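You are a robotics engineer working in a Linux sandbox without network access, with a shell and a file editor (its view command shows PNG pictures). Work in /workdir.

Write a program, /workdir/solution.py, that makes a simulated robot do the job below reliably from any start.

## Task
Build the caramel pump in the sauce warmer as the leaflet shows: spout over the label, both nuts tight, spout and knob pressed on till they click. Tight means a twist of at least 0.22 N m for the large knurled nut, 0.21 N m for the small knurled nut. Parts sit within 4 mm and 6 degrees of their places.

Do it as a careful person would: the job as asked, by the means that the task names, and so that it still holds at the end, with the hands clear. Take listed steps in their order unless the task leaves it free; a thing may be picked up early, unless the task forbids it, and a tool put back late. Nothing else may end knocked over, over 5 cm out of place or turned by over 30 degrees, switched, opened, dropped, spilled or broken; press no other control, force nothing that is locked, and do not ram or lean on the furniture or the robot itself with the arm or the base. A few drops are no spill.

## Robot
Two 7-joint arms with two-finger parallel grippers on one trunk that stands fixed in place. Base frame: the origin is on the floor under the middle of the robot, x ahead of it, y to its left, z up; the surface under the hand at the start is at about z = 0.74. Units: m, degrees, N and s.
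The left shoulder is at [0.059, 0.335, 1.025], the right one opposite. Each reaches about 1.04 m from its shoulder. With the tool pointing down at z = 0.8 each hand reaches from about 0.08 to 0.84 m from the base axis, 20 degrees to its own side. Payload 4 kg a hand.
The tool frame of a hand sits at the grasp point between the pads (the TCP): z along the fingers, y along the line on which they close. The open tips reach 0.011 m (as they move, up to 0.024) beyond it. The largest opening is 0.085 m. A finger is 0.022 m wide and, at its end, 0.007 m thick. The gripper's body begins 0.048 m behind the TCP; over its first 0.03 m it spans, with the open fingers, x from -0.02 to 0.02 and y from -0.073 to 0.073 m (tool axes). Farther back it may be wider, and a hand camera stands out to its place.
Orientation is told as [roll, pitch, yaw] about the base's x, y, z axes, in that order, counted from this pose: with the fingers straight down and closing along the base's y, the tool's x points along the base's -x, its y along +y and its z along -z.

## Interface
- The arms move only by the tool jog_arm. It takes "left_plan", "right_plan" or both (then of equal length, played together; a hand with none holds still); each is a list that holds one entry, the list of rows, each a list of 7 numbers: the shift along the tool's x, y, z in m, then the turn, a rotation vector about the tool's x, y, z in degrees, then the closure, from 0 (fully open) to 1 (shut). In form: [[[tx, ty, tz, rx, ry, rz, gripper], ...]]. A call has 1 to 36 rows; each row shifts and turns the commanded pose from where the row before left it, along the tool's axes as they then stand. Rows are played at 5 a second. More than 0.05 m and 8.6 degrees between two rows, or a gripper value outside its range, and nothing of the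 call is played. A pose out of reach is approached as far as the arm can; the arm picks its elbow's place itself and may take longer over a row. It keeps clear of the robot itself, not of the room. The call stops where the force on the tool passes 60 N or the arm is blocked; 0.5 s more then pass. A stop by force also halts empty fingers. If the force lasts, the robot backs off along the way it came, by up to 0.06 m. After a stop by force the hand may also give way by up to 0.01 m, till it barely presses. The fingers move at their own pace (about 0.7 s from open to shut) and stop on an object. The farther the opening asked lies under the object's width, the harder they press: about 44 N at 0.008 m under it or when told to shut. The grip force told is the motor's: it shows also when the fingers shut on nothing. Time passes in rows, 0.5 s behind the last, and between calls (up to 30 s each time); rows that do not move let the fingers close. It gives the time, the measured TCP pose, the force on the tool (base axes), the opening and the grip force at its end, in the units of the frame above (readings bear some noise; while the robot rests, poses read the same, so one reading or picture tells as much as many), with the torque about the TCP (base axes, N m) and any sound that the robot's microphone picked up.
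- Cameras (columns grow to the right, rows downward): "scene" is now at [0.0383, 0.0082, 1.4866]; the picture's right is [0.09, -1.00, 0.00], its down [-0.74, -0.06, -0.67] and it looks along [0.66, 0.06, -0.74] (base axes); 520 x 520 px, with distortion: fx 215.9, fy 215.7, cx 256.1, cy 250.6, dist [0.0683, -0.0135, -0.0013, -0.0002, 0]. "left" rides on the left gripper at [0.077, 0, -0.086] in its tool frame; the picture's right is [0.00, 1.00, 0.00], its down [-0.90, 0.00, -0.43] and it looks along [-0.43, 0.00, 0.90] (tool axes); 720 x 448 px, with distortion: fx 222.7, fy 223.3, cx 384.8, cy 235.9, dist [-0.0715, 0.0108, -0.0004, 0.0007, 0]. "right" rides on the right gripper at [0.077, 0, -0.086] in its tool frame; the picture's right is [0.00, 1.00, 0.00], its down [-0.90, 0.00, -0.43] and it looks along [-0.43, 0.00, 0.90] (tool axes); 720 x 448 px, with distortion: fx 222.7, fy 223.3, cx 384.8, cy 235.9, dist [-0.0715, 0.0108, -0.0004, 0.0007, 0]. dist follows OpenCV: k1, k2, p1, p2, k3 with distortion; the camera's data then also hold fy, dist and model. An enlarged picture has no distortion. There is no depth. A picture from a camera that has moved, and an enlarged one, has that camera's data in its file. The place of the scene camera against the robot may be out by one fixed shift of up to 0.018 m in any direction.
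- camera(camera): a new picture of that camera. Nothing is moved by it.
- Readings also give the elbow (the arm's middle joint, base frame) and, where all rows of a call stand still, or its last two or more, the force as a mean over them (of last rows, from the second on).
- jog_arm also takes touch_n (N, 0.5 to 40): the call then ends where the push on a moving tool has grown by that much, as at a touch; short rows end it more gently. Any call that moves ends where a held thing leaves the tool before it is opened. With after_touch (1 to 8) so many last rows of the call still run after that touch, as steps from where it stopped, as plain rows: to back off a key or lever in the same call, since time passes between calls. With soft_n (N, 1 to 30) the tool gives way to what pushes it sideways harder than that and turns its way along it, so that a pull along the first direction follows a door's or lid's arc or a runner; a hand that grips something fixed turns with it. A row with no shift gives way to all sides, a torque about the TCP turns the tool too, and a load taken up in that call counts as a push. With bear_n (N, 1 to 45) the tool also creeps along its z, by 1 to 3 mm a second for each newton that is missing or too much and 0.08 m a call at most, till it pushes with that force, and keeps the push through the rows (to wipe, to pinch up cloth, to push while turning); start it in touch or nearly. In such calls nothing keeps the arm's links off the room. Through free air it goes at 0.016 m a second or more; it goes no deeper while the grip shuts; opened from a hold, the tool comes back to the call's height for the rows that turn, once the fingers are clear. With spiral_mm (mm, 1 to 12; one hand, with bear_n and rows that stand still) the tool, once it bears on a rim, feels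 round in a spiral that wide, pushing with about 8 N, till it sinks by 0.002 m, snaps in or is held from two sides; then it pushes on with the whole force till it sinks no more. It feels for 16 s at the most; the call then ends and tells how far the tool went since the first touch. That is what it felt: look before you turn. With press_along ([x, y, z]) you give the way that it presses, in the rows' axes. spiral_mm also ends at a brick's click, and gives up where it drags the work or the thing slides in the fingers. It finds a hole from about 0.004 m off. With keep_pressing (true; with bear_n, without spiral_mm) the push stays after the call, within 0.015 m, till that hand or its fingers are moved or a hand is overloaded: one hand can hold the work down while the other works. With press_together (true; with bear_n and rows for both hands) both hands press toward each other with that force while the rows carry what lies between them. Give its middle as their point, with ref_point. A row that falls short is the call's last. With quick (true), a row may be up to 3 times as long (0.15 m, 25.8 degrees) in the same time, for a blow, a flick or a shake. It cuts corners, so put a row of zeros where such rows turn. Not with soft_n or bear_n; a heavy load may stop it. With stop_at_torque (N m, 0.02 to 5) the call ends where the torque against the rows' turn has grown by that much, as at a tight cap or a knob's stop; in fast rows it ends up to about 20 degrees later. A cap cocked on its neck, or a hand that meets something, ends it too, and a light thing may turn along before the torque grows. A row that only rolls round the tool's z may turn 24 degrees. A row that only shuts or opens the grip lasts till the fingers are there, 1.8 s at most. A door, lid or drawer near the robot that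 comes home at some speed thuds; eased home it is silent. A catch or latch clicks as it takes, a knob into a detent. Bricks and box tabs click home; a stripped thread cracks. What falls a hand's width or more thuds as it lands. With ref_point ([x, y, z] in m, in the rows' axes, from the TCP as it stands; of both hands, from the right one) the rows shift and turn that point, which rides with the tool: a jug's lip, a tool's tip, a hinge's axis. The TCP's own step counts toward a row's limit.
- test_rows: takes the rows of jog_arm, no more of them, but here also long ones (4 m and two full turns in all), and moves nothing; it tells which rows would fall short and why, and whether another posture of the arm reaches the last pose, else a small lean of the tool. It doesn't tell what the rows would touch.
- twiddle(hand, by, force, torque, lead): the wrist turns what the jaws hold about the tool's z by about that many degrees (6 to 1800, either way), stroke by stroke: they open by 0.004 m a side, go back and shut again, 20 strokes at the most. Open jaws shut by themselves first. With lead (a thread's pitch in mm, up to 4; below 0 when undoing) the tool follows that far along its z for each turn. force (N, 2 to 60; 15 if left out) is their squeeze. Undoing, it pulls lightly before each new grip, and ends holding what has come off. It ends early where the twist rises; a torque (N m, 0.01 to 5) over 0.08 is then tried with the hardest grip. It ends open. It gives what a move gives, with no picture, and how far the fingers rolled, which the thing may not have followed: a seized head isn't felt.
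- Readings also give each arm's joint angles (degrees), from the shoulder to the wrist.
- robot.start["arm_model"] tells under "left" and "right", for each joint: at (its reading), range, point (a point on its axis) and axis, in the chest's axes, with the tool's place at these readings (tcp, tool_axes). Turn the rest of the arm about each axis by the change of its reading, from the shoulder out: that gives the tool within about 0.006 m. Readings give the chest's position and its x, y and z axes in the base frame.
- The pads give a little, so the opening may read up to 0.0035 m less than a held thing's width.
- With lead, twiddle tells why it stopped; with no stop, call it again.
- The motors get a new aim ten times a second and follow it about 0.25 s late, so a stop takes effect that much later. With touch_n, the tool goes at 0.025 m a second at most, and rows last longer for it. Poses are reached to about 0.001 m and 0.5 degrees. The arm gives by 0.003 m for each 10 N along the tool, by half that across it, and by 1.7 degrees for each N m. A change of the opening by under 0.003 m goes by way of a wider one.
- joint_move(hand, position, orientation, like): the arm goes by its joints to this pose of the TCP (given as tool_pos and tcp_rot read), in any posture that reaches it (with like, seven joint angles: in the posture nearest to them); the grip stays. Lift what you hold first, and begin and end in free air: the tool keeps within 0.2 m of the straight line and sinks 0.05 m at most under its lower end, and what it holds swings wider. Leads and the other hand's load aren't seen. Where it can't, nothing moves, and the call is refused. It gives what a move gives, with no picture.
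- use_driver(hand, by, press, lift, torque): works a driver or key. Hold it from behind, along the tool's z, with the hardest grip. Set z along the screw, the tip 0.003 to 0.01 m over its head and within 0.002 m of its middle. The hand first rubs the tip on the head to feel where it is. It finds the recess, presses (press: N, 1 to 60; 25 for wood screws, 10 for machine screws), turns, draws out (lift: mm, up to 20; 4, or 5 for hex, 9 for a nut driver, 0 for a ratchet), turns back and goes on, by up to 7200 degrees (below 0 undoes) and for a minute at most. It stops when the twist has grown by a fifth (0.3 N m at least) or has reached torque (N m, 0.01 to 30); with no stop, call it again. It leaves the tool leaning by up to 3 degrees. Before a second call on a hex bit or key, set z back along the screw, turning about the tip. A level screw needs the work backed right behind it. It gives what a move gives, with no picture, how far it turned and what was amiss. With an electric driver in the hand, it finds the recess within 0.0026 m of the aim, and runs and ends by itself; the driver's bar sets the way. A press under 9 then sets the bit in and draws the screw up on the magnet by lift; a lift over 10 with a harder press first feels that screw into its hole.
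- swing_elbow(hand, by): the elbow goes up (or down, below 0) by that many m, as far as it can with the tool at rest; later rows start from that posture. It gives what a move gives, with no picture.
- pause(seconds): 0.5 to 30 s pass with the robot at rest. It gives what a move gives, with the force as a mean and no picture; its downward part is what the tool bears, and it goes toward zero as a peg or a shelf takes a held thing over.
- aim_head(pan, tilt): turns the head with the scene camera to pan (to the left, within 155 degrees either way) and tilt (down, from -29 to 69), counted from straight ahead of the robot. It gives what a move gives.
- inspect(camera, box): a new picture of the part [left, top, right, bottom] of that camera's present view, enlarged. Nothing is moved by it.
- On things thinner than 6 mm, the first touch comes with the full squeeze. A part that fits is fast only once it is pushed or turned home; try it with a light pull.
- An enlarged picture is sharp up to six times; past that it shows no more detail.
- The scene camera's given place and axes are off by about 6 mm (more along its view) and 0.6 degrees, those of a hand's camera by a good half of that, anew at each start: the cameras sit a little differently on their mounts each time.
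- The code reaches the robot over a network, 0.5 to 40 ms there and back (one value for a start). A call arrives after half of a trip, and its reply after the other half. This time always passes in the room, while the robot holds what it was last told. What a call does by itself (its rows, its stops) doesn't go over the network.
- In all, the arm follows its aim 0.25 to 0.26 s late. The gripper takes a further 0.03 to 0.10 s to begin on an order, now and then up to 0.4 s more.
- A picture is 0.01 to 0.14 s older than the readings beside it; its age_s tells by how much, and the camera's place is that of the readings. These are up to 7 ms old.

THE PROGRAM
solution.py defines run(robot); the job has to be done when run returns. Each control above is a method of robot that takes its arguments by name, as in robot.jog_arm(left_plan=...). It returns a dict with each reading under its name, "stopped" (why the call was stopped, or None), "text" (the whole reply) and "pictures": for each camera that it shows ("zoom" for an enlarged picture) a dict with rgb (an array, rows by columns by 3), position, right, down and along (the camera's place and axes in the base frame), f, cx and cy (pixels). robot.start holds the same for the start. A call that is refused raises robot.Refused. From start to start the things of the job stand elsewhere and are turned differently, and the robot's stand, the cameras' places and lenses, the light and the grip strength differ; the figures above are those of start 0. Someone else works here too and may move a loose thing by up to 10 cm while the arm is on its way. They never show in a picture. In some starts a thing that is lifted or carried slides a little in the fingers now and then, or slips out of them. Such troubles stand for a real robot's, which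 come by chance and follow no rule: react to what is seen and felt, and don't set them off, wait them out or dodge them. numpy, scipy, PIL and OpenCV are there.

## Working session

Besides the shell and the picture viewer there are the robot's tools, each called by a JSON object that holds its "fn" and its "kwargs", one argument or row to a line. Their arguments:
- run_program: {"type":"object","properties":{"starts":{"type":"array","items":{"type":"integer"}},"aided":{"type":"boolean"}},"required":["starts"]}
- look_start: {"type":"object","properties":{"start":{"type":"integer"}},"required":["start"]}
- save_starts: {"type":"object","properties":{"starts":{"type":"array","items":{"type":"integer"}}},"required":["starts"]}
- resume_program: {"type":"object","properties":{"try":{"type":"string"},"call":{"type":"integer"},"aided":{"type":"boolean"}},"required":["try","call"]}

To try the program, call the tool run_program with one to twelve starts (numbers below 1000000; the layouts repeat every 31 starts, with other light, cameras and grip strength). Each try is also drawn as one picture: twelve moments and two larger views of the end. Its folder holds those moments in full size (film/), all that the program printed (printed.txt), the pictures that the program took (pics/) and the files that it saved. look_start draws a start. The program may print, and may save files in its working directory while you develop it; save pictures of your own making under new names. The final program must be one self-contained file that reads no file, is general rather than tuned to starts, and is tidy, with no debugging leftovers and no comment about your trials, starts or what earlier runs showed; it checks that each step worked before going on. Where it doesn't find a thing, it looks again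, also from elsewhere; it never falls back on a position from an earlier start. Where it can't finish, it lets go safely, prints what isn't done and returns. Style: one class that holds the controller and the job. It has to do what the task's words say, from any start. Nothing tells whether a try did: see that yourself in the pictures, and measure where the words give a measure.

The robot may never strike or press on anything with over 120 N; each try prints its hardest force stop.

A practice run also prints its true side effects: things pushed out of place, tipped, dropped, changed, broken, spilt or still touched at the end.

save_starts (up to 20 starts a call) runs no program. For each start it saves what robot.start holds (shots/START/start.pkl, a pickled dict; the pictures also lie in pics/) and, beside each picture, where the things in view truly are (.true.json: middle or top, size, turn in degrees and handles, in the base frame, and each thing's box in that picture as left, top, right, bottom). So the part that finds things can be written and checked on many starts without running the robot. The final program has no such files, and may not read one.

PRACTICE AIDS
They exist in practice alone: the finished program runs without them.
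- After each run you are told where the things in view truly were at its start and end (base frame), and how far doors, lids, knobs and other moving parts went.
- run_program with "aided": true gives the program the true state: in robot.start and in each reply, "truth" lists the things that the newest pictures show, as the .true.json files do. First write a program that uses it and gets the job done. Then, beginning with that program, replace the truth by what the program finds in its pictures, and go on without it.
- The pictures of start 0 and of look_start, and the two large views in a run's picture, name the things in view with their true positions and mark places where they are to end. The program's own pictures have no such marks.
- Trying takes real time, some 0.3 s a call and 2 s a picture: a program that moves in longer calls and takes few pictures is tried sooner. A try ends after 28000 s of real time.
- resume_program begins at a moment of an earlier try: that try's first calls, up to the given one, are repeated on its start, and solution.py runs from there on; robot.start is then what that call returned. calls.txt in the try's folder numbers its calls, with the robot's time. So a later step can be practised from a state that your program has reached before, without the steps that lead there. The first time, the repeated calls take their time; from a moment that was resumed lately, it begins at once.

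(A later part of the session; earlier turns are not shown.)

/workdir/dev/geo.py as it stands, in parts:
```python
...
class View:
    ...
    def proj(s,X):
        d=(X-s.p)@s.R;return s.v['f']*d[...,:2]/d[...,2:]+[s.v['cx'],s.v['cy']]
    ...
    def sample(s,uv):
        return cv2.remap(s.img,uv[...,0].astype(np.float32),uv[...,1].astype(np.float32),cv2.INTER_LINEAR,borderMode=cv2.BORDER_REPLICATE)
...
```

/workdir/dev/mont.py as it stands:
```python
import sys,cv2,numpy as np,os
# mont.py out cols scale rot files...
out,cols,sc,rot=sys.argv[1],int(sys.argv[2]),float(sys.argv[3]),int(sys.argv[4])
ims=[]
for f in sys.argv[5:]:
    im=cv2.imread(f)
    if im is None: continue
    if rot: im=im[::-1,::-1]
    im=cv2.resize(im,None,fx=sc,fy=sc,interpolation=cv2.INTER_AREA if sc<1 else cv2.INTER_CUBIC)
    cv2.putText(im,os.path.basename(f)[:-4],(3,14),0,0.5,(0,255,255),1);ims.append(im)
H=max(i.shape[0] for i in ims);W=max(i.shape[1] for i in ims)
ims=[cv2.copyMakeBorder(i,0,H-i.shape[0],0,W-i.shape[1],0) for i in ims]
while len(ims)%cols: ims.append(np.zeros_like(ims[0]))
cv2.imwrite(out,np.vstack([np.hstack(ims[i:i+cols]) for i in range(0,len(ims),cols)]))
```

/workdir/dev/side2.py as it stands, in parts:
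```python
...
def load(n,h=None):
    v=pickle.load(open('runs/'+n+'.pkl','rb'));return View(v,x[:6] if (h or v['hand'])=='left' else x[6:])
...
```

{"fn": "run_program", "kwargs": {
  "starts": [33,65,35,5,39,43,13,45,46,19,20,26],
  "aided": true
}}

```text
start 33: the program ran to its end; ended at 49 s after 29 calls; force stops 0; side effects: none; picture: runs/020_start33/film.png
truly, at the start (base frame, m): sauce well middle [0.42, 0.041, 0.787], turned -160.0 degrees; pump body middle [0.668, 0.282, 0.796], turned -100.0 degrees; large valve ball middle [0.684, -0.004, 0.761], turned -148.0 degrees; small valve ball middle [0.486, -0.294, 0.746], turned -124.0 degrees; pump spring middle [0.827, -0.3, 0.767], turned -86.0 degrees; pump plunger middle [0.878, -0.189, 0.784], turned -124.0 degrees; pump cover middle [0.545, 0.408, 0.745], turned -144.0 degrees; portion collar middle [0.684, -0.44, 0.746], turned -35.0 degrees; portion collar middle [0.685, -0.227, 0.746], turned 12.0 degrees; large knurled nut middle [0.733, 0.198, 0.749], turned 53.0 degrees; small knurled nut middle [0.743, 0.111, 0.749], turned -67.0 degrees; pump spout middle [0.437, -0.139, 0.749], turned -156.0 degrees; brown pump knob middle [0.68, -0.365, 0.752], turned 16.0 degrees; drying board middle [0.575, -0.275, 0.753], turned -90.0 degrees
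truly, at the end (base frame, m): sauce well middle [0.42, 0.041, 0.787], turned -160.0 degrees; pump body middle [0.668, 0.282, 0.796], turned -100.0 degrees; large valve ball middle [0.684, -0.004, 0.761], turned -148.0 degrees; small valve ball middle [0.486, -0.294, 0.746], turned -124.0 degrees; pump spring middle [0.827, -0.3, 0.767], turned -86.0 degrees; pump plunger middle [0.878, -0.189, 0.784], turned -124.0 degrees; pump cover middle [0.545, 0.408, 0.745], turned -144.0 degrees; portion collar middle [0.684, -0.44, 0.746], turned -35.0 degrees; portion collar middle [0.685, -0.227, 0.746], turned 12.0 degrees; large knurled nut middle [0.733, 0.198, 0.749], turned 53.0 degrees; small knurled nut middle [0.743, 0.111, 0.749], turned -67.0 degrees; pump spout middle [0.437, -0.139, 0.749], turned -156.0 degrees; brown pump knob middle [0.68, -0.365, 0.752], turned 16.0 degrees; drying board middle [0.575, -0.275, 0.753], turned -90.0 degrees

start 65: the program ran to its end; ended at 49 s after 29 calls; force stops 0; side effects: none; picture: runs/020_start65/film.png
truly, at the start (base frame, m): sauce well middle [0.497, 0.122, 0.787], turned -93.0 degrees; pump body middle [0.634, 0.243, 0.796], turned 88.0 degrees; large valve ball middle [0.555, -0.392, 0.757], turned -136.0 degrees; pump spring middle [0.636, -0.092, 0.767], turned 156.0 degrees; pump plunger middle [0.667, -0.173, 0.784], turned -77.0 degrees; pump cover middle [0.51, 0.445, 0.745], turned 16.0 degrees; portion collar middle [0.673, -0.268, 0.746], turned 56.0 degrees; portion collar middle [0.71, -0.423, 0.746], turned -125.0 degrees; large knurled nut middle [0.8, -0.1, 0.749], turned 132.0 degrees; small knurled nut middle [0.409, 0.013, 0.749], turned 22.0 degrees;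 pump spout middle [0.425, -0.109, 0.749], turned -173.0 degrees; brown pump knob middle [0.76, -0.301, 0.752], turned 81.0 degrees; drying board middle [0.565, -0.315, 0.753], turned -99.0 degrees
truly, at the end (base frame, m): sauce well middle [0.497, 0.122, 0.787], turned -93.0 degrees; pump body middle [0.634, 0.243, 0.796], turned 88.0 degrees; large valve ball middle [0.555, -0.392, 0.757], turned -136.0 degrees; small valve ball middle [0.674, 0.105, 0.746], turned 42.0 degrees; pump spring middle [0.636, -0.092, 0.767], turned 156.0 degrees; pump plunger middle [0.667, -0.173, 0.784], turned -77.0 degrees; pump cover middle [0.51, 0.445, 0.745], turned 16.0 degrees; portion collar middle [0.673, -0.268, 0.746], turned 56.0 degrees; portion collar middle [0.71, -0.423, 0.746], turned -125.0 degrees; large knurled nut middle [0.8, -0.1, 0.749], turned 132.0 degrees; small knurled nut middle [0.409, 0.013, 0.749], turned 22.0 degrees; pump spout middle [0.425, -0.109, 0.749], turned -173.0 degrees; brown pump knob middle [0.76, -0.301, 0.752], turned 81.0 degrees; drying board middle [0.565, -0.315, 0.753], turned -99.0 degrees

start 35: the program ran to its end; ended at 50 s after 29 calls; force stops 0; side effects: none; picture: runs/020_start35/film.png
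truly, at the start (base frame, m): sauce well middle [0.447, -0.013, 0.787], turned -9.0 degrees; pump body middle [0.506, 0.111, 0.796], turned -79.0 degrees; large valve ball middle [0.409, -0.277, 0.757], turned -177.0 degrees; small valve ball middle [0.479, -0.12, 0.746], turned -107.0 degrees; pump spring middle [0.741, -0.271, 0.767], turned -130.0 degrees; pump plunger middle [0.637, -0.236, 0.784], turned -88.0 degrees; pump cover middle [0.618, 0.33, 0.745], turned -179.0 degrees; portion collar middle [0.77, -0.212, 0.746], turned 17.0 degrees; portion collar middle [0.658, -0.14, 0.746], turned -24.0 degrees; large knurled nut middle [0.787, -0.457, 0.749], turned 168.0 degrees; small knurled nut middle [0.578, -0.244, 0.749], turned -22.0 degrees; pump spout middle [0.581, -0.443, 0.749], turned 10.0 degrees; brown pump knob middle [0.701, -0.328, 0.752], turned 14.0 degrees; drying board middle [0.429, -0.297, 0.753], turned -92.0 degrees
truly, at the end (base frame, m): sauce well middle [0.447, -0.013, 0.787], turned -9.0 degrees; pump body middle [0.506, 0.111, 0.796], turned -79.0 degrees; large valve ball middle [0.409, -0.277, 0.757], turned -177.0 degrees; small valve ball middle [0.479, -0.12, 0.746], turned -107.0 degrees; pump spring middle [0.741, -0.271, 0.767], turned -130.0 degrees; pump plunger middle [0.637, -0.236, 0.784], turned -88.0 degrees; pump cover middle [0.618, 0.33, 0.745], turned -179.0 degrees; portion collar middle [0.77, -0.212, 0.746], turned 17.0 degrees; portion collar middle [0.658, -0.14, 0.746], turned -24.0 degrees; large knurled nut middle [0.787, -0.457, 0.749], turned 168.0 degrees; small knurled nut middle [0.578, -0.244, 0.749], turned -22.0 degrees; pump spout middle [0.581, -0.443, 0.749], turned 10.0 degrees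; brown pump knob middle [0.701, -0.328, 0.752], turned 14.0 degrees; drying board middle [0.429, -0.297, 0.753], turned -92.0 degrees

start 5: the program ran to its end; ended at 54 s after 29 calls; force stops 0; side effects: none; picture: runs/020_start5/film.png
truly, at the start (base frame, m): sauce well middle [0.517, 0.015, 0.787], turned -49.0 degrees; pump body middle [0.607, 0.19, 0.796], turned 12.0 degrees; large valve ball middle [0.555, -0.141, 0.749], turned 119.0 degrees; small valve ball middle [0.488, -0.471, 0.746], turned 129.0 degrees; pump spring middle [0.676, -0.275, 0.752], turned 89.0 degrees; pump plunger middle [0.473, -0.239, 0.784], turned -148.0 degrees; pump cover middle [0.618, 0.371, 0.745], turned 15.0 degrees; portion collar middle [0.51, -0.191, 0.746], turned 111.0 degrees; portion collar middle [0.845, -0.476, 0.746], turned 146.0 degrees; large knurled nut middle [0.754, -0.194, 0.749], turned -114.0 degrees; small knurled nut middle [0.742, -0.363, 0.749], turned 136.0 degrees; pump spout middle [0.769, -0.326, 0.749], turned 50.0 degrees; brown pump knob middle [0.658, -0.507, 0.752], turned -100.0 degrees; drying board middle [0.605, -0.31, 0.753], turned -91.0 degrees; leaflet middle [0.809, 0.24, 0.873], turned -92.0 degrees
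truly, at the end (base frame, m): sauce well middle [0.517, 0.015, 0.787], turned -49.0 degrees; pump body middle [0.607, 0.19, 0.796], turned 12.0 degrees; large valve ball middle [0.555, -0.141, 0.749], turned 119.0 degrees; small valve ball middle [0.488, -0.471, 0.746], turned 129.0 degrees; pump spring middle [0.676, -0.275, 0.752], turned 89.0 degrees; pump plunger middle [0.473, -0.239, 0.784], turned -148.0 degrees; pump cover middle [0.618, 0.371, 0.745], turned 15.0 degrees; portion collar middle [0.51, -0.191, 0.746], turned 111.0 degrees; portion collar middle [0.845, -0.476, 0.746], turned 146.0 degrees; large knurled nut middle [0.754, -0.194, 0.749], turned -114.0 degrees; small knurled nut middle [0.742, -0.363, 0.749], turned 136.0 degrees; pump spout middle [0.769, -0.326, 0.749], turned 50.0 degrees; brown pump knob middle [0.658, -0.507, 0.752], turned -100.0 degrees; drying board middle [0.605, -0.31, 0.753], turned -91.0 degrees

start 39: the program ran to its end; ended at 50 s after 29 calls; force stops 0; side effects: none; picture: runs/020_start39/film.png
truly, at the start (base frame, m): sauce well middle [0.766, 0.148, 0.787], turned -180.0 degrees; pump body middle [0.461, 0.141, 0.796], turned 110.0 degrees; large valve ball middle [0.479, 0.06, 0.749], turned -29.0 degrees; small valve ball middle [0.62, -0.129, 0.746], turned -167.0 degrees; pump spring middle [0.429, -0.381, 0.752], turned -87.0 degrees; pump plunger middle [0.645, -0.207, 0.784], turned 15.0 degrees; pump cover middle [0.617, 0.276, 0.745], turned 52.0 degrees; portion collar middle [0.702, -0.29, 0.746], turned 71.0 degrees; portion collar middle [0.715, -0.171, 0.746], turned 167.0 degrees; large knurled nut middle [0.57, -0.169, 0.749], turned 97.0 degrees;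 small knurled nut middle [0.879, -0.115, 0.749], turned -73.0 degrees; pump spout middle [0.431, -0.184, 0.752], turned 3.0 degrees; brown pump knob middle [0.662, -0.351, 0.752], turned 55.0 degrees; drying board middle [0.485, -0.275, 0.753], turned -87.0 degrees
truly, at the end (base frame, m): sauce well middle [0.766, 0.148, 0.787], turned -180.0 degrees; pump body middle [0.461, 0.141, 0.796], turned 110.0 degrees; large valve ball middle [0.479, 0.06, 0.749], turned -29.0 degrees; small valve ball middle [0.62, -0.129, 0.746], turned -167.0 degrees; pump spring middle [0.429, -0.381, 0.752], turned -87.0 degrees; pump plunger middle [0.645, -0.207, 0.784], turned 15.0 degrees; pump cover middle [0.617, 0.276, 0.745], turned 52.0 degrees; portion collar middle [0.702, -0.29, 0.746], turned 71.0 degrees; portion collar middle [0.715, -0.171, 0.746], turned 167.0 degrees; large knurled nut middle [0.57, -0.169, 0.749], turned 97.0 degrees; small knurled nut middle [0.879, -0.115, 0.749], turned -73.0 degrees; pump spout middle [0.431, -0.184, 0.752], turned 3.0 degrees; brown pump knob middle [0.662, -0.351, 0.752], turned 55.0 degrees; drying board middle [0.485, -0.275, 0.753], turned -87.0 degrees

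start 43: the program ran to its end; ended at 50 s after 29 calls; force stops 0; side effects: none; picture: runs/020_start43/film.png
truly, at the start (base frame, m): sauce well middle [0.439, 0.171, 0.787], turned -140.0 degrees; pump body middle [0.684, 0.209, 0.796], turned 6.0 degrees; large valve ball middle [0.45, 0.051, 0.749], turned -127.0 degrees; pump spring middle [0.508, -0.122, 0.775], turned -128.0 degrees; pump plunger middle [0.423, -0.138, 0.784], turned -9.0 degrees; pump cover middle [0.528, 0.327, 0.745], turned 86.0 degrees; portion collar middle [0.784, -0.083, 0.746], turned -49.0 degrees; portion collar middle [0.661, -0.156, 0.746], turned -132.0 degrees; large knurled nut middle [0.641, -0.087, 0.749], turned 61.0 degrees; small knurled nut middle [0.519, -0.046, 0.749], turned -167.0 degrees; pump spout middle [0.458, -0.455, 0.749], turned 24.0 degrees; brown pump knob middle [0.754, -0.344, 0.752], turned -177.0 degrees; drying board middle [0.536, -0.226, 0.753], turned -90.0 degrees; leaflet middle [0.83, 0.351, 0.873], turned -91.0 degrees
truly, at the end (base frame, m): sauce well middle [0.439, 0.171, 0.787], turned -140.0 degrees; pump body middle [0.684, 0.209, 0.796], turned 6.0 degrees; large valve ball middle [0.45, 0.051, 0.749], turned -127.0 degrees; small valve ball middle [0.608, -0.07, 0.746], turned -153.0 degrees; pump spring middle [0.508, -0.122, 0.775], turned -128.0 degrees; pump plunger middle [0.423, -0.138, 0.784], turned -9.0 degrees; pump cover middle [0.528, 0.327, 0.745], turned 86.0 degrees; portion collar middle [0.784, -0.083, 0.746], turned -49.0 degrees; portion collar middle [0.661, -0.156, 0.746], turned -132.0 degrees; large knurled nut middle [0.641, -0.087, 0.749], turned 61.0 degrees; small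 knurled nut middle [0.519, -0.046, 0.749], turned -167.0 degrees; pump spout middle [0.458, -0.455, 0.749], turned 24.0 degrees; brown pump knob middle [0.754, -0.344, 0.752], turned -177.0 degrees; drying board middle [0.536, -0.226, 0.753], turned -90.0 degrees

start 13: the program ran to its end; ended at 49 s after 29 calls; force stops 0; side effects: none; picture: runs/020_start13/film.png
truly, at the start (base frame, m): sauce well middle [0.636, 0.261, 0.787], turned 89.0 degrees; pump body middle [0.462, 0.196, 0.796], turned -158.0 degrees; large valve ball middle [0.475, 0.002, 0.749], turned -122.0 degrees; small valve ball middle [0.589, -0.273, 0.746], turned 162.0 degrees; pump spring middle [0.57, -0.022, 0.767], turned -65.0 degrees; pump plunger middle [0.48, -0.163, 0.792], turned -95.0 degrees; pump cover middle [0.56, 0.465, 0.745], turned -143.0 degrees; portion collar middle [0.531, 0.06, 0.746], turned -67.0 degrees; portion collar middle [0.45, 0.021, 0.746], turned 89.0 degrees; large knurled nut middle [0.793, -0.07, 0.749], turned -13.0 degrees; small knurled nut middle [0.782, 0.044, 0.749], turned 56.0 degrees; pump spout middle [0.869, -0.224, 0.749], turned 34.0 degrees; brown pump knob middle [0.706, 0.026, 0.752], turned 123.0 degrees; drying board middle [0.462, -0.147, 0.753], turned -80.0 degrees; leaflet middle [0.855, 0.357, 0.873], turned -95.0 degrees
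truly, at the end (base frame, m): sauce well middle [0.636, 0.261, 0.787], turned 89.0 degrees; pump body middle [0.462, 0.196, 0.796], turned -158.0 degrees; large valve ball middle [0.475, 0.002, 0.749], turned -122.0 degrees; small valve ball middle [0.589, -0.273, 0.746], turned 162.0 degrees; pump spring middle [0.57, -0.022, 0.767], turned -65.0 degrees; pump plunger middle [0.48, -0.163, 0.792], turned -95.0 degrees; pump cover middle [0.56, 0.465, 0.745], turned -143.0 degrees; portion collar middle [0.531, 0.06, 0.746], turned -67.0 degrees; portion collar middle [0.45, 0.021, 0.746], turned 89.0 degrees; large knurled nut middle [0.793, -0.07, 0.749], turned -13.0 degrees; small knurled nut middle [0.782, 0.044, 0.749], turned 56.0 degrees; pump spout middle [0.869, -0.224, 0.749], turned 34.0 degrees; brown pump knob middle [0.706, 0.026, 0.752], turned 123.0 degrees; drying board middle [0.462, -0.147, 0.753], turned -80.0 degrees

start 45: the program ran to its end; ended at 49 s after 29 calls; force stops 0; side effects: none; picture: runs/020_start45/film.png
truly, at the start (base frame, m): sauce well middle [0.394, -0.076, 0.787], turned -118.0 degrees; pump body middle [0.665, 0.231, 0.796], turned 166.0 degrees; large valve ball middle [0.657, -0.069, 0.761], turned 60.0 degrees; small valve ball middle [0.589, -0.231, 0.746], turned -99.0 degrees; pump spring middle [0.816, -0.297, 0.767], turned -176.0 degrees; pump plunger middle [0.789, -0.218, 0.784], turned -174.0 degrees; pump cover middle [0.487, 0.366, 0.745], turned -50.0 degrees; portion collar middle [0.429, -0.228, 0.746], turned -82.0 degrees; portion collar middle [0.753, -0.408, 0.746], turned -132.0 degrees; large knurled nut middle [0.859, -0.095, 0.749], turned -150.0 degrees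; small knurled nut middle [0.593, -0.529, 0.749], turned -34.0 degrees; pump spout middle [0.692, -0.204, 0.749], turned -148.0 degrees; brown pump knob middle [0.641, -0.373, 0.752], turned 34.0 degrees; drying board middle [0.525, -0.325, 0.753], turned -90.0 degrees; leaflet middle [0.833, 0.205, 0.873], turned -86.0 degrees
truly, at the end (base frame, m): sauce well middle [0.394, -0.076, 0.787], turned -118.0 degrees; pump body middle [0.665, 0.231, 0.796], turned 166.0 degrees; large valve ball middle [0.657, -0.069, 0.761], turned 60.0 degrees; small valve ball middle [0.589, -0.231, 0.746], turned -99.0 degrees; pump spring middle [0.816, -0.297, 0.767], turned -176.0 degrees; pump plunger middle [0.789, -0.218, 0.784], turned -174.0 degrees; pump cover middle [0.487, 0.366, 0.745], turned -50.0 degrees; portion collar middle [0.429, -0.228, 0.746], turned -82.0 degrees; portion collar middle [0.753, -0.408, 0.746], turned -132.0 degrees; large knurled nut middle [0.859, -0.095, 0.749], turned -150.0 degrees; small knurled nut middle [0.593, -0.529, 0.749], turned -34.0 degrees; pump spout middle [0.692, -0.204, 0.749], turned -148.0 degrees; brown pump knob middle [0.641, -0.373, 0.752], turned 34.0 degrees; drying board middle [0.525, -0.325, 0.753], turned -90.0 degrees

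start 46: the program ran to its end; ended at 51 s after 29 calls; force stops 0; side effects: none; picture: runs/020_start46/film.png
truly, at the start (base frame, m): sauce well middle [0.457, 0.215, 0.787], turned 42.0 degrees; pump body middle [0.644, 0.184, 0.796], turned -85.0 degrees; large valve ball middle [0.695, 0.122, 0.749], turned -118.0 degrees; pump spring middle [0.722, -0.059, 0.767], turned 133.0 degrees; pump plunger middle [0.708, -0.278, 0.784], turned 93.0 degrees; pump cover middle [0.593, 0.394, 0.745], turned 138.0 degrees; portion collar middle [0.764, -0.285, 0.746], turned -95.0 degrees; portion collar middle [0.601, -0.281, 0.746], turned -10.0 degrees; large knurled nut middle [0.465, -0.008, 0.749], turned -100.0 degrees; small knurled nut middle [0.8, -0.071, 0.749], turned 137.0 degrees; pump spout middle [0.473, -0.288, 0.751], turned 178.0 degrees; brown pump knob middle [0.705, -0.207, 0.752], turned 144.0 degrees; drying board middle [0.424, -0.201, 0.753], turned -94.0 degrees
truly, at the end (base frame, m): sauce well middle [0.457, 0.215, 0.787], turned 42.0 degrees; pump body middle [0.644, 0.184, 0.796], turned -85.0 degrees; large valve ball middle [0.695, 0.122, 0.749], turned -118.0 degrees; pump spring middle [0.722, -0.059, 0.767], turned 133.0 degrees; pump plunger middle [0.708, -0.278, 0.784], turned 93.0 degrees; pump cover middle [0.593, 0.394, 0.745], turned 138.0 degrees; portion collar middle [0.764, -0.285, 0.746], turned -95.0 degrees; portion collar middle [0.601, -0.281, 0.746], turned -10.0 degrees; large knurled nut middle [0.465, -0.008, 0.749], turned -100.0 degrees; small knurled nut middle [0.8, -0.071, 0.749], turned 137.0 degrees; pump spout middle [0.473, -0.288, 0.751], turned 178.0 degrees; brown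 pump knob middle [0.705, -0.207, 0.752], turned 144.0 degrees; drying board middle [0.424, -0.201, 0.753], turned -94.0 degrees

start 19: the program ran to its end; ended at 49 s after 29 calls; force stops 0; side effects: none; picture: runs/020_start19/film.png
truly, at the start (base frame, m): sauce well middle [0.704, 0.107, 0.787], turned 46.0 degrees; pump body middle [0.551, 0.129, 0.796], turned -85.0 degrees; large valve ball middle [0.642, -0.388, 0.749], turned -66.0 degrees; small valve ball middle [0.601, -0.302, 0.754], turned -117.0 degrees; pump spring middle [0.494, -0.294, 0.752], turned -91.0 degrees; pump plunger middle [0.442, -0.2, 0.784], turned 132.0 degrees; pump cover middle [0.65, 0.31, 0.745], turned 134.0 degrees; portion collar middle [0.767, -0.381, 0.746], turned 68.0 degrees; portion collar middle [0.42, -0.136, 0.746], turned 69.0 degrees; large knurled nut middle [0.469, -0.022, 0.749], turned -109.0 degrees; small knurled nut middle [0.403, -0.306, 0.749], turned 175.0 degrees; pump spout middle [0.878, -0.267, 0.749], turned -129.0 degrees; brown pump knob middle [0.693, -0.244, 0.752], turned -140.0 degrees; drying board middle [0.568, -0.323, 0.753], turned -89.0 degrees
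truly, at the end (base frame, m): sauce well middle [0.704, 0.107, 0.787], turned 46.0 degrees; pump body middle [0.551, 0.129, 0.796], turned -85.0 degrees; large valve ball middle [0.642, -0.388, 0.749], turned -66.0 degrees; small valve ball middle [0.601, -0.302, 0.754], turned -117.0 degrees; pump spring middle [0.494, -0.294, 0.752], turned -91.0 degrees; pump plunger middle [0.442, -0.2, 0.784], turned 132.0 degrees; pump cover middle [0.65, 0.31, 0.745], turned 134.0 degrees; portion collar middle [0.767, -0.381, 0.746], turned 68.0 degrees; portion collar middle [0.42, -0.136, 0.746], turned 69.0 degrees; large knurled nut middle [0.469, -0.022, 0.749], turned -109.0 degrees; small knurled nut middle [0.403, -0.306, 0.749], turned 175.0 degrees; pump spout middle [0.878, -0.267, 0.749], turned -129.0 degrees; brown pump knob middle [0.693, -0.244, 0.752], turned -140.0 degrees; drying board middle [0.568, -0.323, 0.753], turned -89.0 degrees

start 20: the program ran to its end; ended at 51 s after 29 calls; force stops 0; side effects: none; picture: runs/020_start20/film.png
truly, at the start (base frame, m): sauce well middle [0.568, 0.114, 0.787], turned -169.0 degrees; pump body middle [0.727, 0.135, 0.796], turned 166.0 degrees; large valve ball middle [0.479, 0.105, 0.749], turned 81.0 degrees; small valve ball middle [0.687, -0.241, 0.746], turned 160.0 degrees; pump spring middle [0.873, -0.321, 0.767], turned -151.0 degrees; pump plunger middle [0.579, -0.143, 0.749], turned -82.0 degrees; pump cover middle [0.652, 0.288, 0.745], turned -160.0 degrees; portion collar middle [0.84, -0.269, 0.746], turned -67.0 degrees; portion collar middle [0.562, -0.53, 0.746], turned -123.0 degrees; large knurled nut middle [0.501, -0.094, 0.749], turned 79.0 degrees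; small knurled nut middle [0.645, -0.411, 0.749], turned 108.0 degrees; pump spout middle [0.81, -0.456, 0.749], turned -82.0 degrees; brown pump knob middle [0.738, -0.268, 0.752], turned -40.0 degrees; drying board middle [0.575, -0.325, 0.753], turned -90.0 degrees; leaflet middle [0.895, 0.207, 0.873], turned -88.0 degrees
truly, at the end (base frame, m): sauce well middle [0.568, 0.114, 0.787], turned -169.0 degrees; pump body middle [0.727, 0.135, 0.796], turned 166.0 degrees; large valve ball middle [0.479, 0.105, 0.749], turned 81.0 degrees; small valve ball middle [0.687, -0.241, 0.746], turned 160.0 degrees; pump spring middle [0.873, -0.321, 0.767], turned -151.0 degrees; pump plunger middle [0.579, -0.143, 0.749], turned -82.0 degrees; pump cover middle [0.652, 0.288, 0.745], turned -160.0 degrees; portion collar middle [0.84, -0.269, 0.746], turned -67.0 degrees; portion collar middle [0.562, -0.53, 0.746], turned -123.0 degrees; large knurled nut middle [0.501, -0.094, 0.749], turned 79.0 degrees; small knurled nut middle [0.645, -0.411, 0.749], turned 108.0 degrees; pump spout middle [0.81, -0.456, 0.749], turned -82.0 degrees; brown pump knob middle [0.738, -0.268, 0.752], turned -40.0 degrees; drying board middle [0.575, -0.325, 0.753], turned -90.0 degrees

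start 26: the program ran to its end; ended at 51 s after 29 calls; force stops 0; side effects: none; picture: runs/020_start26/film.png
truly, at the start (base frame, m): sauce well middle [0.671, 0.207, 0.787], turned -156.0 degrees; pump body middle [0.606, 0.333, 0.796], turned -73.0 degrees; large valve ball middle [0.437, -0.292, 0.749], turned 5.0 degrees; small valve ball middle [0.77, -0.068, 0.746], turned -153.0 degrees; pump spring middle [0.637, -0.172, 0.767], turned -57.0 degrees; pump plunger middle [0.726, -0.032, 0.784], turned 6.0 degrees; pump cover middle [0.468, 0.179, 0.745], turned -3.0 degrees; portion collar middle [0.864, -0.272, 0.746], turned 171.0 degrees; portion collar middle [0.598, -0.483, 0.746], turned 115.0 degrees; large knurled nut middle [0.443, -0.07, 0.749], turned -136.0 degrees; small knurled nut middle [0.647, -0.041, 0.749], turned 162.0 degrees; pump spout middle [0.724, -0.357, 0.749], turned -86.0 degrees; brown pump knob middle [0.705, -0.231, 0.752], turned -169.0 degrees; drying board middle [0.525, -0.225, 0.753], turned -90.0 degrees
truly, at the end (base frame, m): sauce well middle [0.671, 0.207, 0.787], turned -156.0 degrees; pump body middle [0.606, 0.333, 0.796], turned -73.0 degrees; large valve ball middle [0.437, -0.292, 0.749], turned 5.0 degrees; pump spring middle [0.637, -0.172, 0.767], turned -57.0 degrees; pump plunger middle [0.726, -0.032, 0.784], turned 6.0 degrees; pump cover middle [0.468, 0.179, 0.745], turned -3.0 degrees; portion collar middle [0.864, -0.272, 0.746], turned 171.0 degrees; portion collar middle [0.598, -0.483, 0.746], turned 115.0 degrees; large knurled nut middle [0.443, -0.07, 0.749], turned -136.0 degrees; small knurled nut middle [0.647, -0.041, 0.749], turned 162.0 degrees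; pump spout middle [0.724, -0.357, 0.749], turned -86.0 degrees; brown pump knob middle [0.705, -0.231, 0.752], turned -169.0 degrees; drying board middle [0.525, -0.225, 0.753], turned -90.0 degrees
```

```bash
cd /workdir; cat > dev/crop.py <<'E'
import pickle,numpy as np,cv2,sys
sys.path.insert(0,'dev');from geo import View
def best(run,P):
    vs=pickle.load(open(f'runs/{run}/views.pkl','rb'))
    P=np.array(P);b=min(vs,key=lambda v:np.abs((View(v).proj(P)-[360,225])/[360,225]).max());return b
items=[('020_start33',(0.684,-0.004,0.761)),('020_start45',(0.657,-0.069,0.761)),('020_start65',(0.555,-0.392,0.757)),('020_start35',(0.409,-0.277,0.757)),('020_start19',(0.601,-0.302,0.754)),('020_start43',(0.508,-0.122,0.775)),
('020_start13',(0.48,-0.163,0.79)),('020_start39',(0.431,-0.184,0.752)),('020_start46',(0.473,-0.288,0.751)),('020_start5',(0.676,-0.275,0.752)),('020_start20',(0.579,-0.143,0.749)),('020_start5',(0.755,-0.34,0.749)),
('020_start65',(0.674,0.105,0.746)),('020_start43',(0.608,-0.07,0.746)),('020_start46',(0.695,0.122,0.749)),('020_start39',(0.766,0.148,0.787)),('020_start26',(0.671,0.207,0.787)),('020_start19',(0.642,-0.388,0.749))]
ims=[]
for r,P in items:
    v=best(r,P);u=View(v).proj(np.array(P));im=cv2.getRectSubPix(v['rgb'],(200,200),tuple(map(float,u)))
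    im=cv2.resize(im,None,fx=1.6,fy=1.6,interpolation=cv2.INTER_CUBIC)[:,:,::-1].copy();cv2.putText(im,r[9:],(3,14),0,.5,(0,255,255));ims.append(im)
cv2.imwrite('v/m.png',np.vstack([np.hstack(ims[i:i+6]) for i in range(0,18,6)]))
E
python3 dev/crop.py
```

```text
(no output)
```

View /workdir/v/m.png

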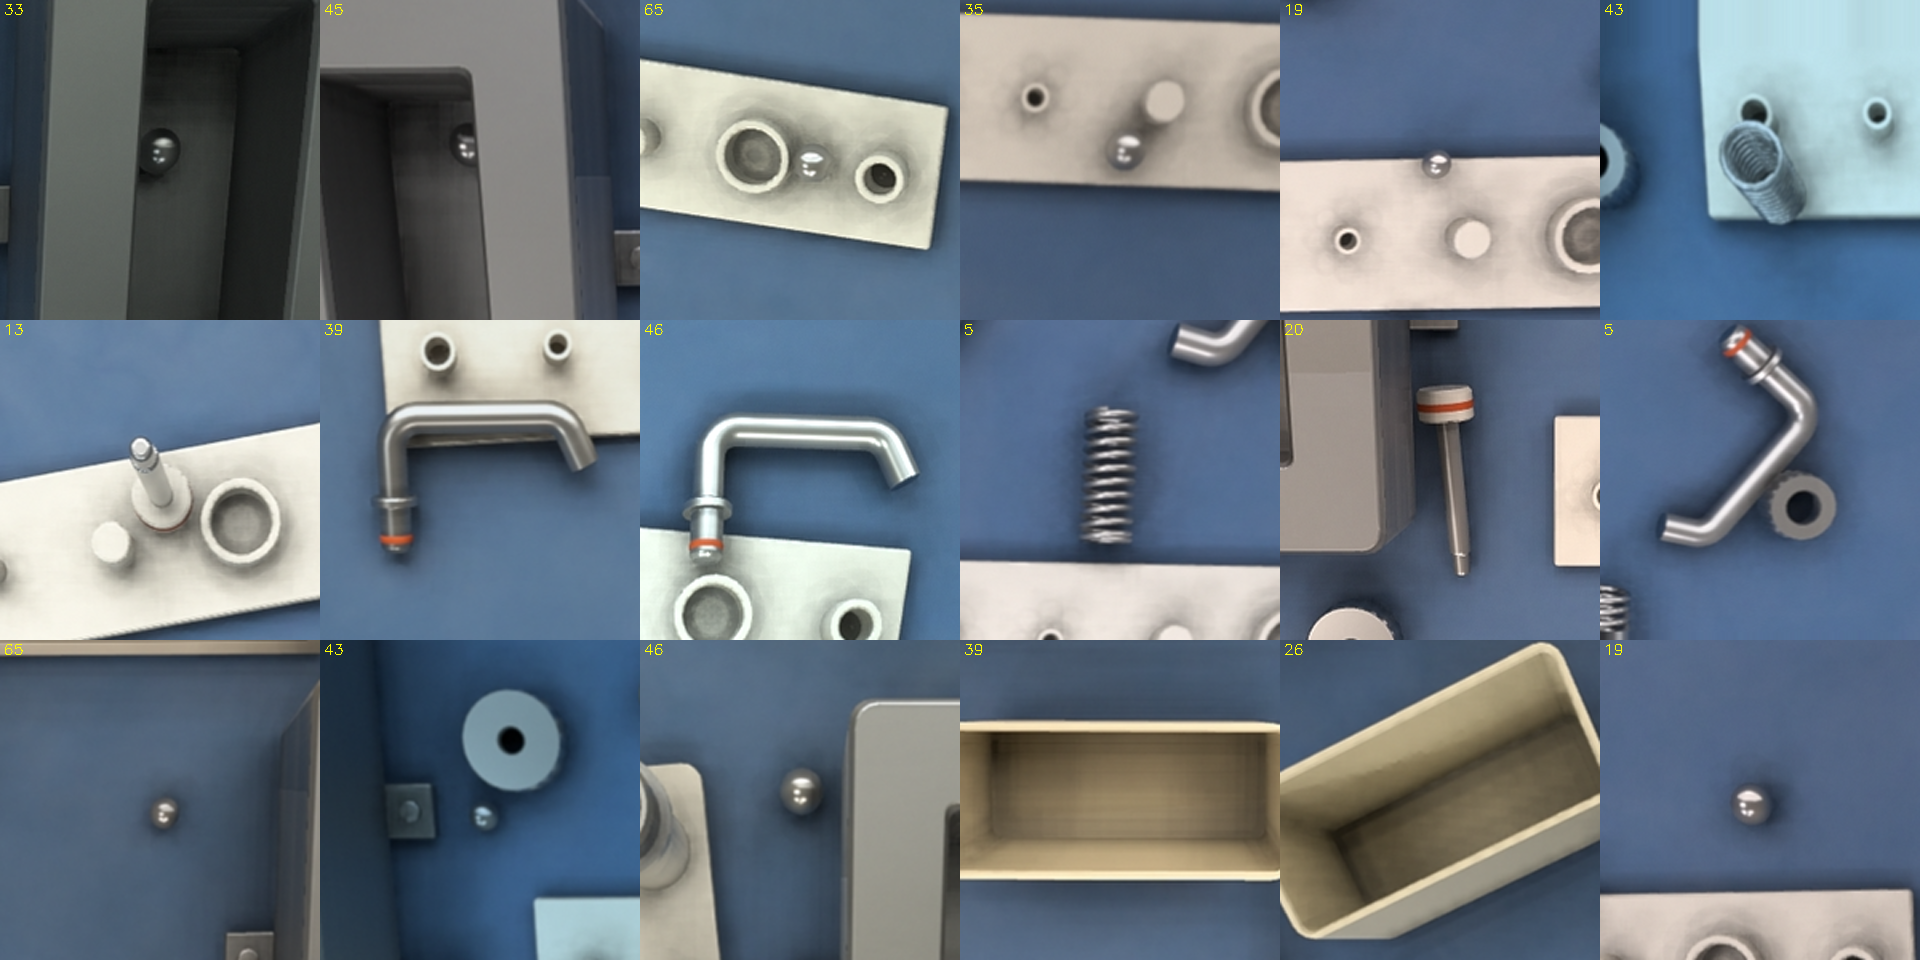

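```bash
cd /workdir; grep -h "slid" runs/01[78]*/log.txt | awk '{printf "%s | ",$0} END{print ""}' | sed 's/   slid//g' | cut -c1-1800; ls runs/0{05,06,08,09,10,13,15,16}_start0/*.png | grep -v film | tr '\n' ' ' | sed 's/runs\///g; s/_start0//g; s/.png//g'
```

```text
 [-0.1528  0.7786 -0.204 ] |  [-2.4419  0.1583 -0.8986] |  [ 0.0822  0.6732 -0.1995] |  [-17.6761   0.7413  -6.939 ] |  [ 0.2008 -0.6113  0.1996] |  [-2.1151  0.0006 -1.0998] |  [-0.1002  0.1009  0.0007] |  [0.0003 0.6017 0.999 ] |  [-0.2979  0.0047  1.2005] |  [-0.1     0.0002  0.3   ] |  [ 0.0584 -0.5384  0.2817] |  [-0.4005 -0.2998 -0.2995] |  [ 0.2191  0.6535 -0.3016] |  [-0.2617 -0.1754  0.5524] |  [-0.6    -0.0016  0.9   ] |  [ 0.3989 -0.0012  0.3014] |  [-0.1498 -0.0748 -0.1591] |  [ 0.0002 -0.1665 -0.2996] |  [ 0.0309 -1.6207  0.1854] |  [ 0.0565  0.4422 -0.438 ] |  [0.6407 0.118  0.0015] |  [ 0.1477 -0.0827  0.4003] |  [-0.705  -0.2946  0.9981] |  [-0.2258  0.3745 -0.1988] |  [-0.3545  1.0032  0.078 ] |  [ 0.0986  0.6002 -0.2002] |  [ 0.3959  0.2569 -6.7986] |  [0.245  0.2756 0.0509] |  [ 0.2646 -0.2002 -0.0999] |  [-0.1484  0.4482  0.699 ] |  [ 0.3364 -0.8232 -0.2687] |  [ 0.0326  0.1684 -0.3996] |  [ 0.3551 -1.2783 -0.6106] |  [ 2.841  -0.1777 -5.8469] | 
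005/brown_pump_knob0 005/brown_pump_knob1 005/drying_board1 005/large_knurled_nut0 005/large_knurled_nut1 005/large_valve_ball0 005/large_valve_ball1 005/leaf0a 005/leaf0b 005/leaf1a 005/leaf1b 005/leaf2a 005/leaf2b 005/portion_collar0 005/portion_collar1 005/portion_collar20 005/portion_collar21 005/pump_body0 005/pump_body1 005/pump_cover0 005/pump_cover1 005/pump_plunger0 005/pump_plunger1 005/pump_spout0 005/pump_spout1 005/pump_spring0 005/pump_spring1 005/sauce_well0 005/sauce_well1 005/small_knurled_nut0 005/small_knurled_nut1 005/small_valve_ball0 005/small_valve_ball1 005/warmer1 009/body_a 009/body_t0 009/body_t1 009/body_t2 009/collar_0 009/collar_1 009/collar_2 009/collar_own 009/knob_0 009/knob_1 009/knob_2 009/knob_own 009/lnut_0 009/lnut_1 009/lnut_2 009/lnut_own 009/plunger_0 009/plunger_1 009/plunger_2 009/plunger_own 009/snut_0 009/snut_1 009/snut_2 009/snut_own 009/spout0 009/spout1 009/spring_0 009/spring_1 009/spring_2 009/spring_own 010/h_body 010/h_cover 010/h_large 010/h_plunger 010/h_small 010/h_spring 010/h_well 010/s_body 010/s_cover 010/s_large 010/s_plunger 010/s_small 010/s_spring 013/s_body 013/s_large 013/s_small 013/s_spring 015/a_cover 015/a_lnut 015/a_snut 015/b_lnut 015/h_lnut 015/h_snut 015/s_cover 016/a_lnut 016/b_lnut 016/h_lnut 016/t_lnut 
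```

```bash
cd /workdir/runs; python3 ../dev/mont.py ../v/m.png 4 0.66 1 005_start0/{pump_spring0,pump_spring1,large_valve_ball0,small_valve_ball1,pump_plunger0,pump_body0,warmer1,drying_board1}.png 010_start0/{h_body,h_cover,h_plunger,h_spring,h_well,s_spring}.png 015_start0/{h_snut,a_lnut}.png 018_start93/{g_spout,h_spout,a_spout,c_spout}.png
```

```text
(no output)
```

View /workdir/v/m.png

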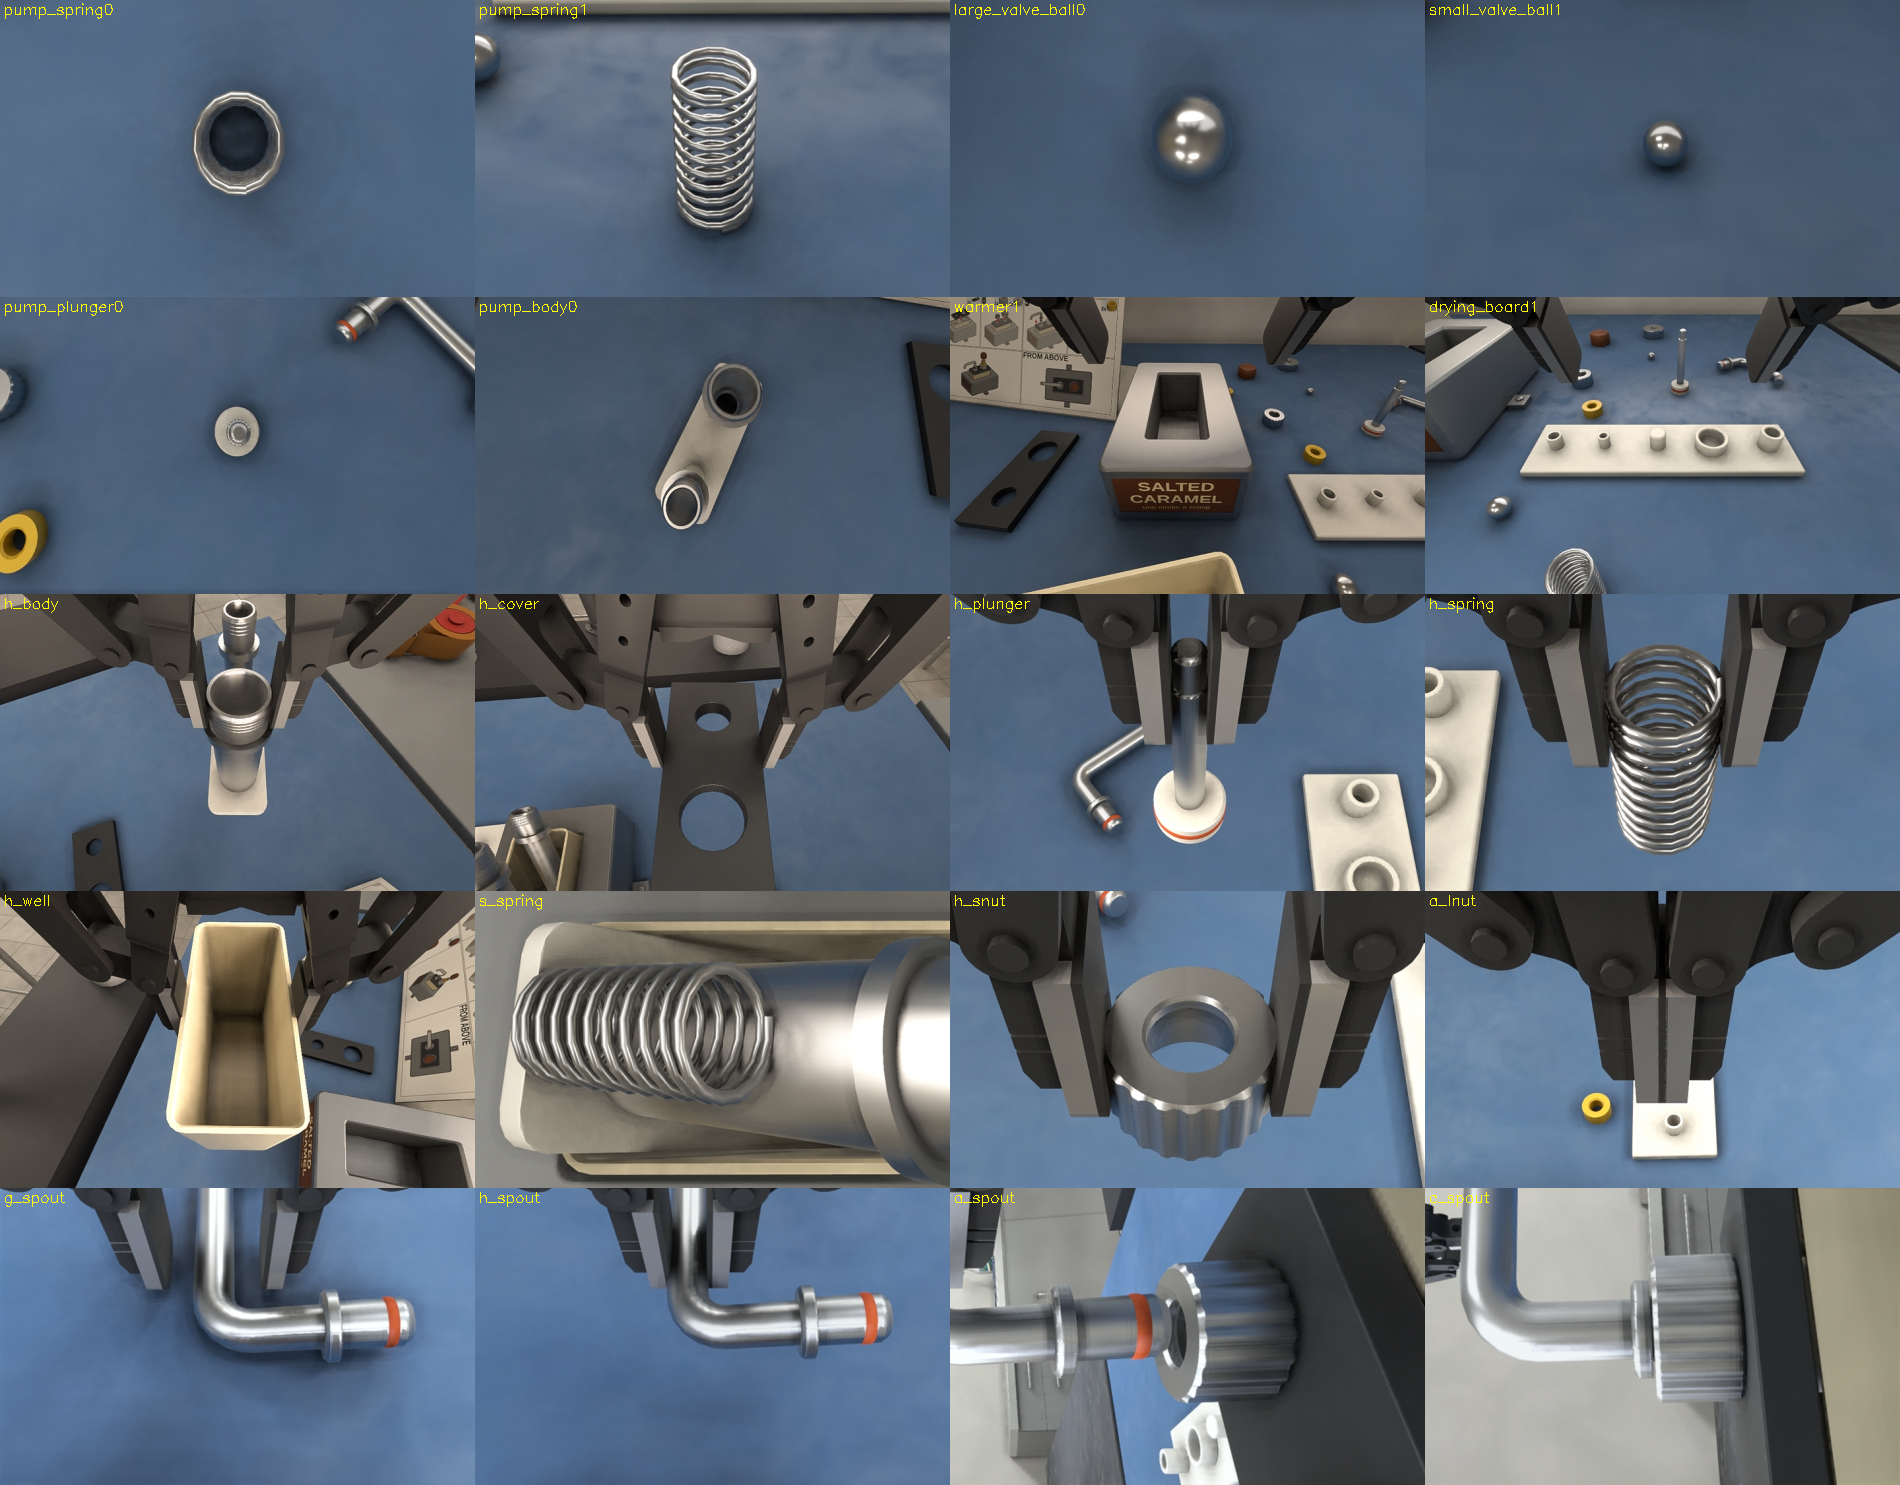

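```bash
cd /workdir; cat > dev/data.py <<'E'
import pickle,glob,json,re,os,numpy as np
RUNS=sorted(glob.glob('/workdir/runs/019_start1')+glob.glob('/workdir/runs/019_start0')+glob.glob('/workdir/runs/020_start*'),key=lambda r:int(r.split('start')[-1]))
def load(run):
    vs=pickle.load(open(run+'/views.pkl','rb'))[:12];T={}
    for v in vs:
        for t in v.get('truth') or []:
            T[(t['name'],)+(tuple(t['centre']) if 'collar' in t['name'] else ())]=t
    return vs,list(T.values())
E
cat > dev/col.py <<'E'
import sys;sys.path.insert(0,'dev');from data import *;from geo import *
np.set_printoptions(suppress=True,precision=2,linewidth=200)
def ch(c): c=np.log(c+6.);return np.stack([c[...,0]-c[...,1],c[...,2]-c[...,1],c.mean(-1)],-1)
res={}
for r in RUNS:
    vs,T=load(r);tab={}
    for h in('left','right'):
        px=ch(np.vstack([v['rgb'][::8,::8].reshape(-1,3) for v in vs if v['hand']==h]).astype(float))
        b=px[:,1]-px[:,0];tab[h]=np.median(px[b>np.median(b)],0)
    print(r[-8:],tab['left'],tab['right'],end=' | ')
    for v in vs:
        V=View(v);c=ch(v['rgb'][::8,::8].reshape(-1,3).astype(float))-tab[v['hand']];m=np.hypot(c[:,0],c[:,1])<.25
        res.setdefault('table',[]).extend(c[m][::40])
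        for t in T:
            off={'sauce well':(.027,0,.047),'pump cover':(.022,0,.005),'portion collar':(.0095,0,.006),'brown pump knob':(0,0,.012),'drying board':(.025,.025,-.005),'large knurled nut':(.014,0,.009),'small knurled nut':(.011,0,.009),'large valve ball':(0,0,0),'pump body':(.018,.05,-.046)}.get(t['name'])
            if off is None: continue
            u=V.proj(np.array(t['centre'])+Rz(t['yaw'])@off)
            if 3<u[0]<716 and 3<u[1]<446: res.setdefault(t['name'],[]).append(ch(V.sample(u[None,None])[0,0])-tab[v['hand']])
            if t['name']=='sauce well':
                u=V.proj(np.array(t['centre']))
                if 3<u[0]<716 and 3<u[1]<446: res.setdefault('well in',[]).append(ch(V.sample(u[None,None])[0,0])-tab[v['hand']])
    print()
for k,a in res.items(): print(f'{k:20}',len(a),*np.percentile(a,[2,15,50,85,98],axis=0).T)
E
python3 dev/col.py
```

```text
9_start0 [-0.19  0.19  4.57] [-0.23  0.22  4.67] | 
9_start1 [-0.31  0.28  4.77] [-0.3   0.31  4.84] | 
0_start5 [-0.31  0.29  4.81] [-0.24  0.27  4.87] | 
_start13 [-0.28  0.24  4.73] [-0.27  0.24  4.81] | 
_start19 [-0.26  0.26  4.7 ] [-0.2   0.26  4.72] | 
_start20 [-0.21  0.22  4.85] [-0.18  0.22  4.79] | 
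_start26 [-0.25  0.25  4.71] [-0.27  0.24  4.59] | 
_start33 [-0.32  0.24  4.54] [-0.3   0.24  4.63] | 
_start35 [-0.26  0.27  4.64] [-0.22  0.24  4.53] | 
_start39 [-0.21  0.2   4.83] [-0.25  0.21  4.85] | 
_start43 [-0.23  0.21  4.72] [-0.47  0.34  4.58] | 
_start45 [-0.26  0.25  4.73] [-0.26  0.27  4.78] | 
_start46 [-0.24  0.2   4.85] [-0.32  0.24  4.85] | 
_start65 [-0.21  0.19  4.65] [-0.27  0.21  4.81] | 
table                15637 [-0.04 -0.01  0.01  0.03  0.09] [-0.06 -0.02 -0.01  0.01  0.02] [-0.56 -0.23 -0.03  0.09  0.2 ]
pump body            30 [0.15 0.26 0.27 0.29 0.3 ] [-0.33 -0.31 -0.3  -0.28 -0.13] [-0.53  0.31  0.43  0.55  0.68]
pump cover           31 [0.16 0.24 0.25 0.26 0.28] [-0.28 -0.27 -0.25 -0.24 -0.15] [-0.67 -0.62 -0.49 -0.4  -0.34]
portion collar       61 [0.03 0.16 0.45 0.48 0.54] [-1.62 -1.41 -1.21 -0.16 -0.02] [-0.96 -0.6   0.04  0.22  0.31]
brown pump knob      36 [0.6  0.63 0.7  0.79 0.82] [-0.84 -0.74 -0.59 -0.48 -0.45] [-0.46 -0.38 -0.24 -0.12  0.01]
small knurled nut    30 [0.01 0.09 0.25 0.27 0.29] [-0.3  -0.28 -0.25 -0.07 -0.01] [-1.9  -0.63  0.07  0.46  0.75]
sauce well           20 [0.02 0.07 0.28 0.33 0.36] [-0.51 -0.48 -0.37 -0.04 -0.  ] [-0.5  -0.27  0.24  0.57  0.7 ]
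well in              24 [0.33 0.34 0.35 0.38 0.39] [-0.57 -0.56 -0.51 -0.48 -0.45] [-0.34 -0.27 -0.18 -0.04  0.29]
large valve ball     31 [0.18 0.24 0.26 0.27 0.28] [-0.3  -0.28 -0.26 -0.22 -0.15] [-0.76 -0.14  0.13  0.63  0.74]
drying board         33 [0.22 0.25 0.27 0.29 0.3 ] [-0.31 -0.31 -0.3  -0.28 -0.21] [0.56 0.61 0.69 0.78 0.81]
large knurled nut    29 [0.21 0.24 0.26 0.28 0.29] [-0.31 -0.29 -0.26 -0.24 -0.21] [-0.04  0.08  0.39  0.59  0.72]
```

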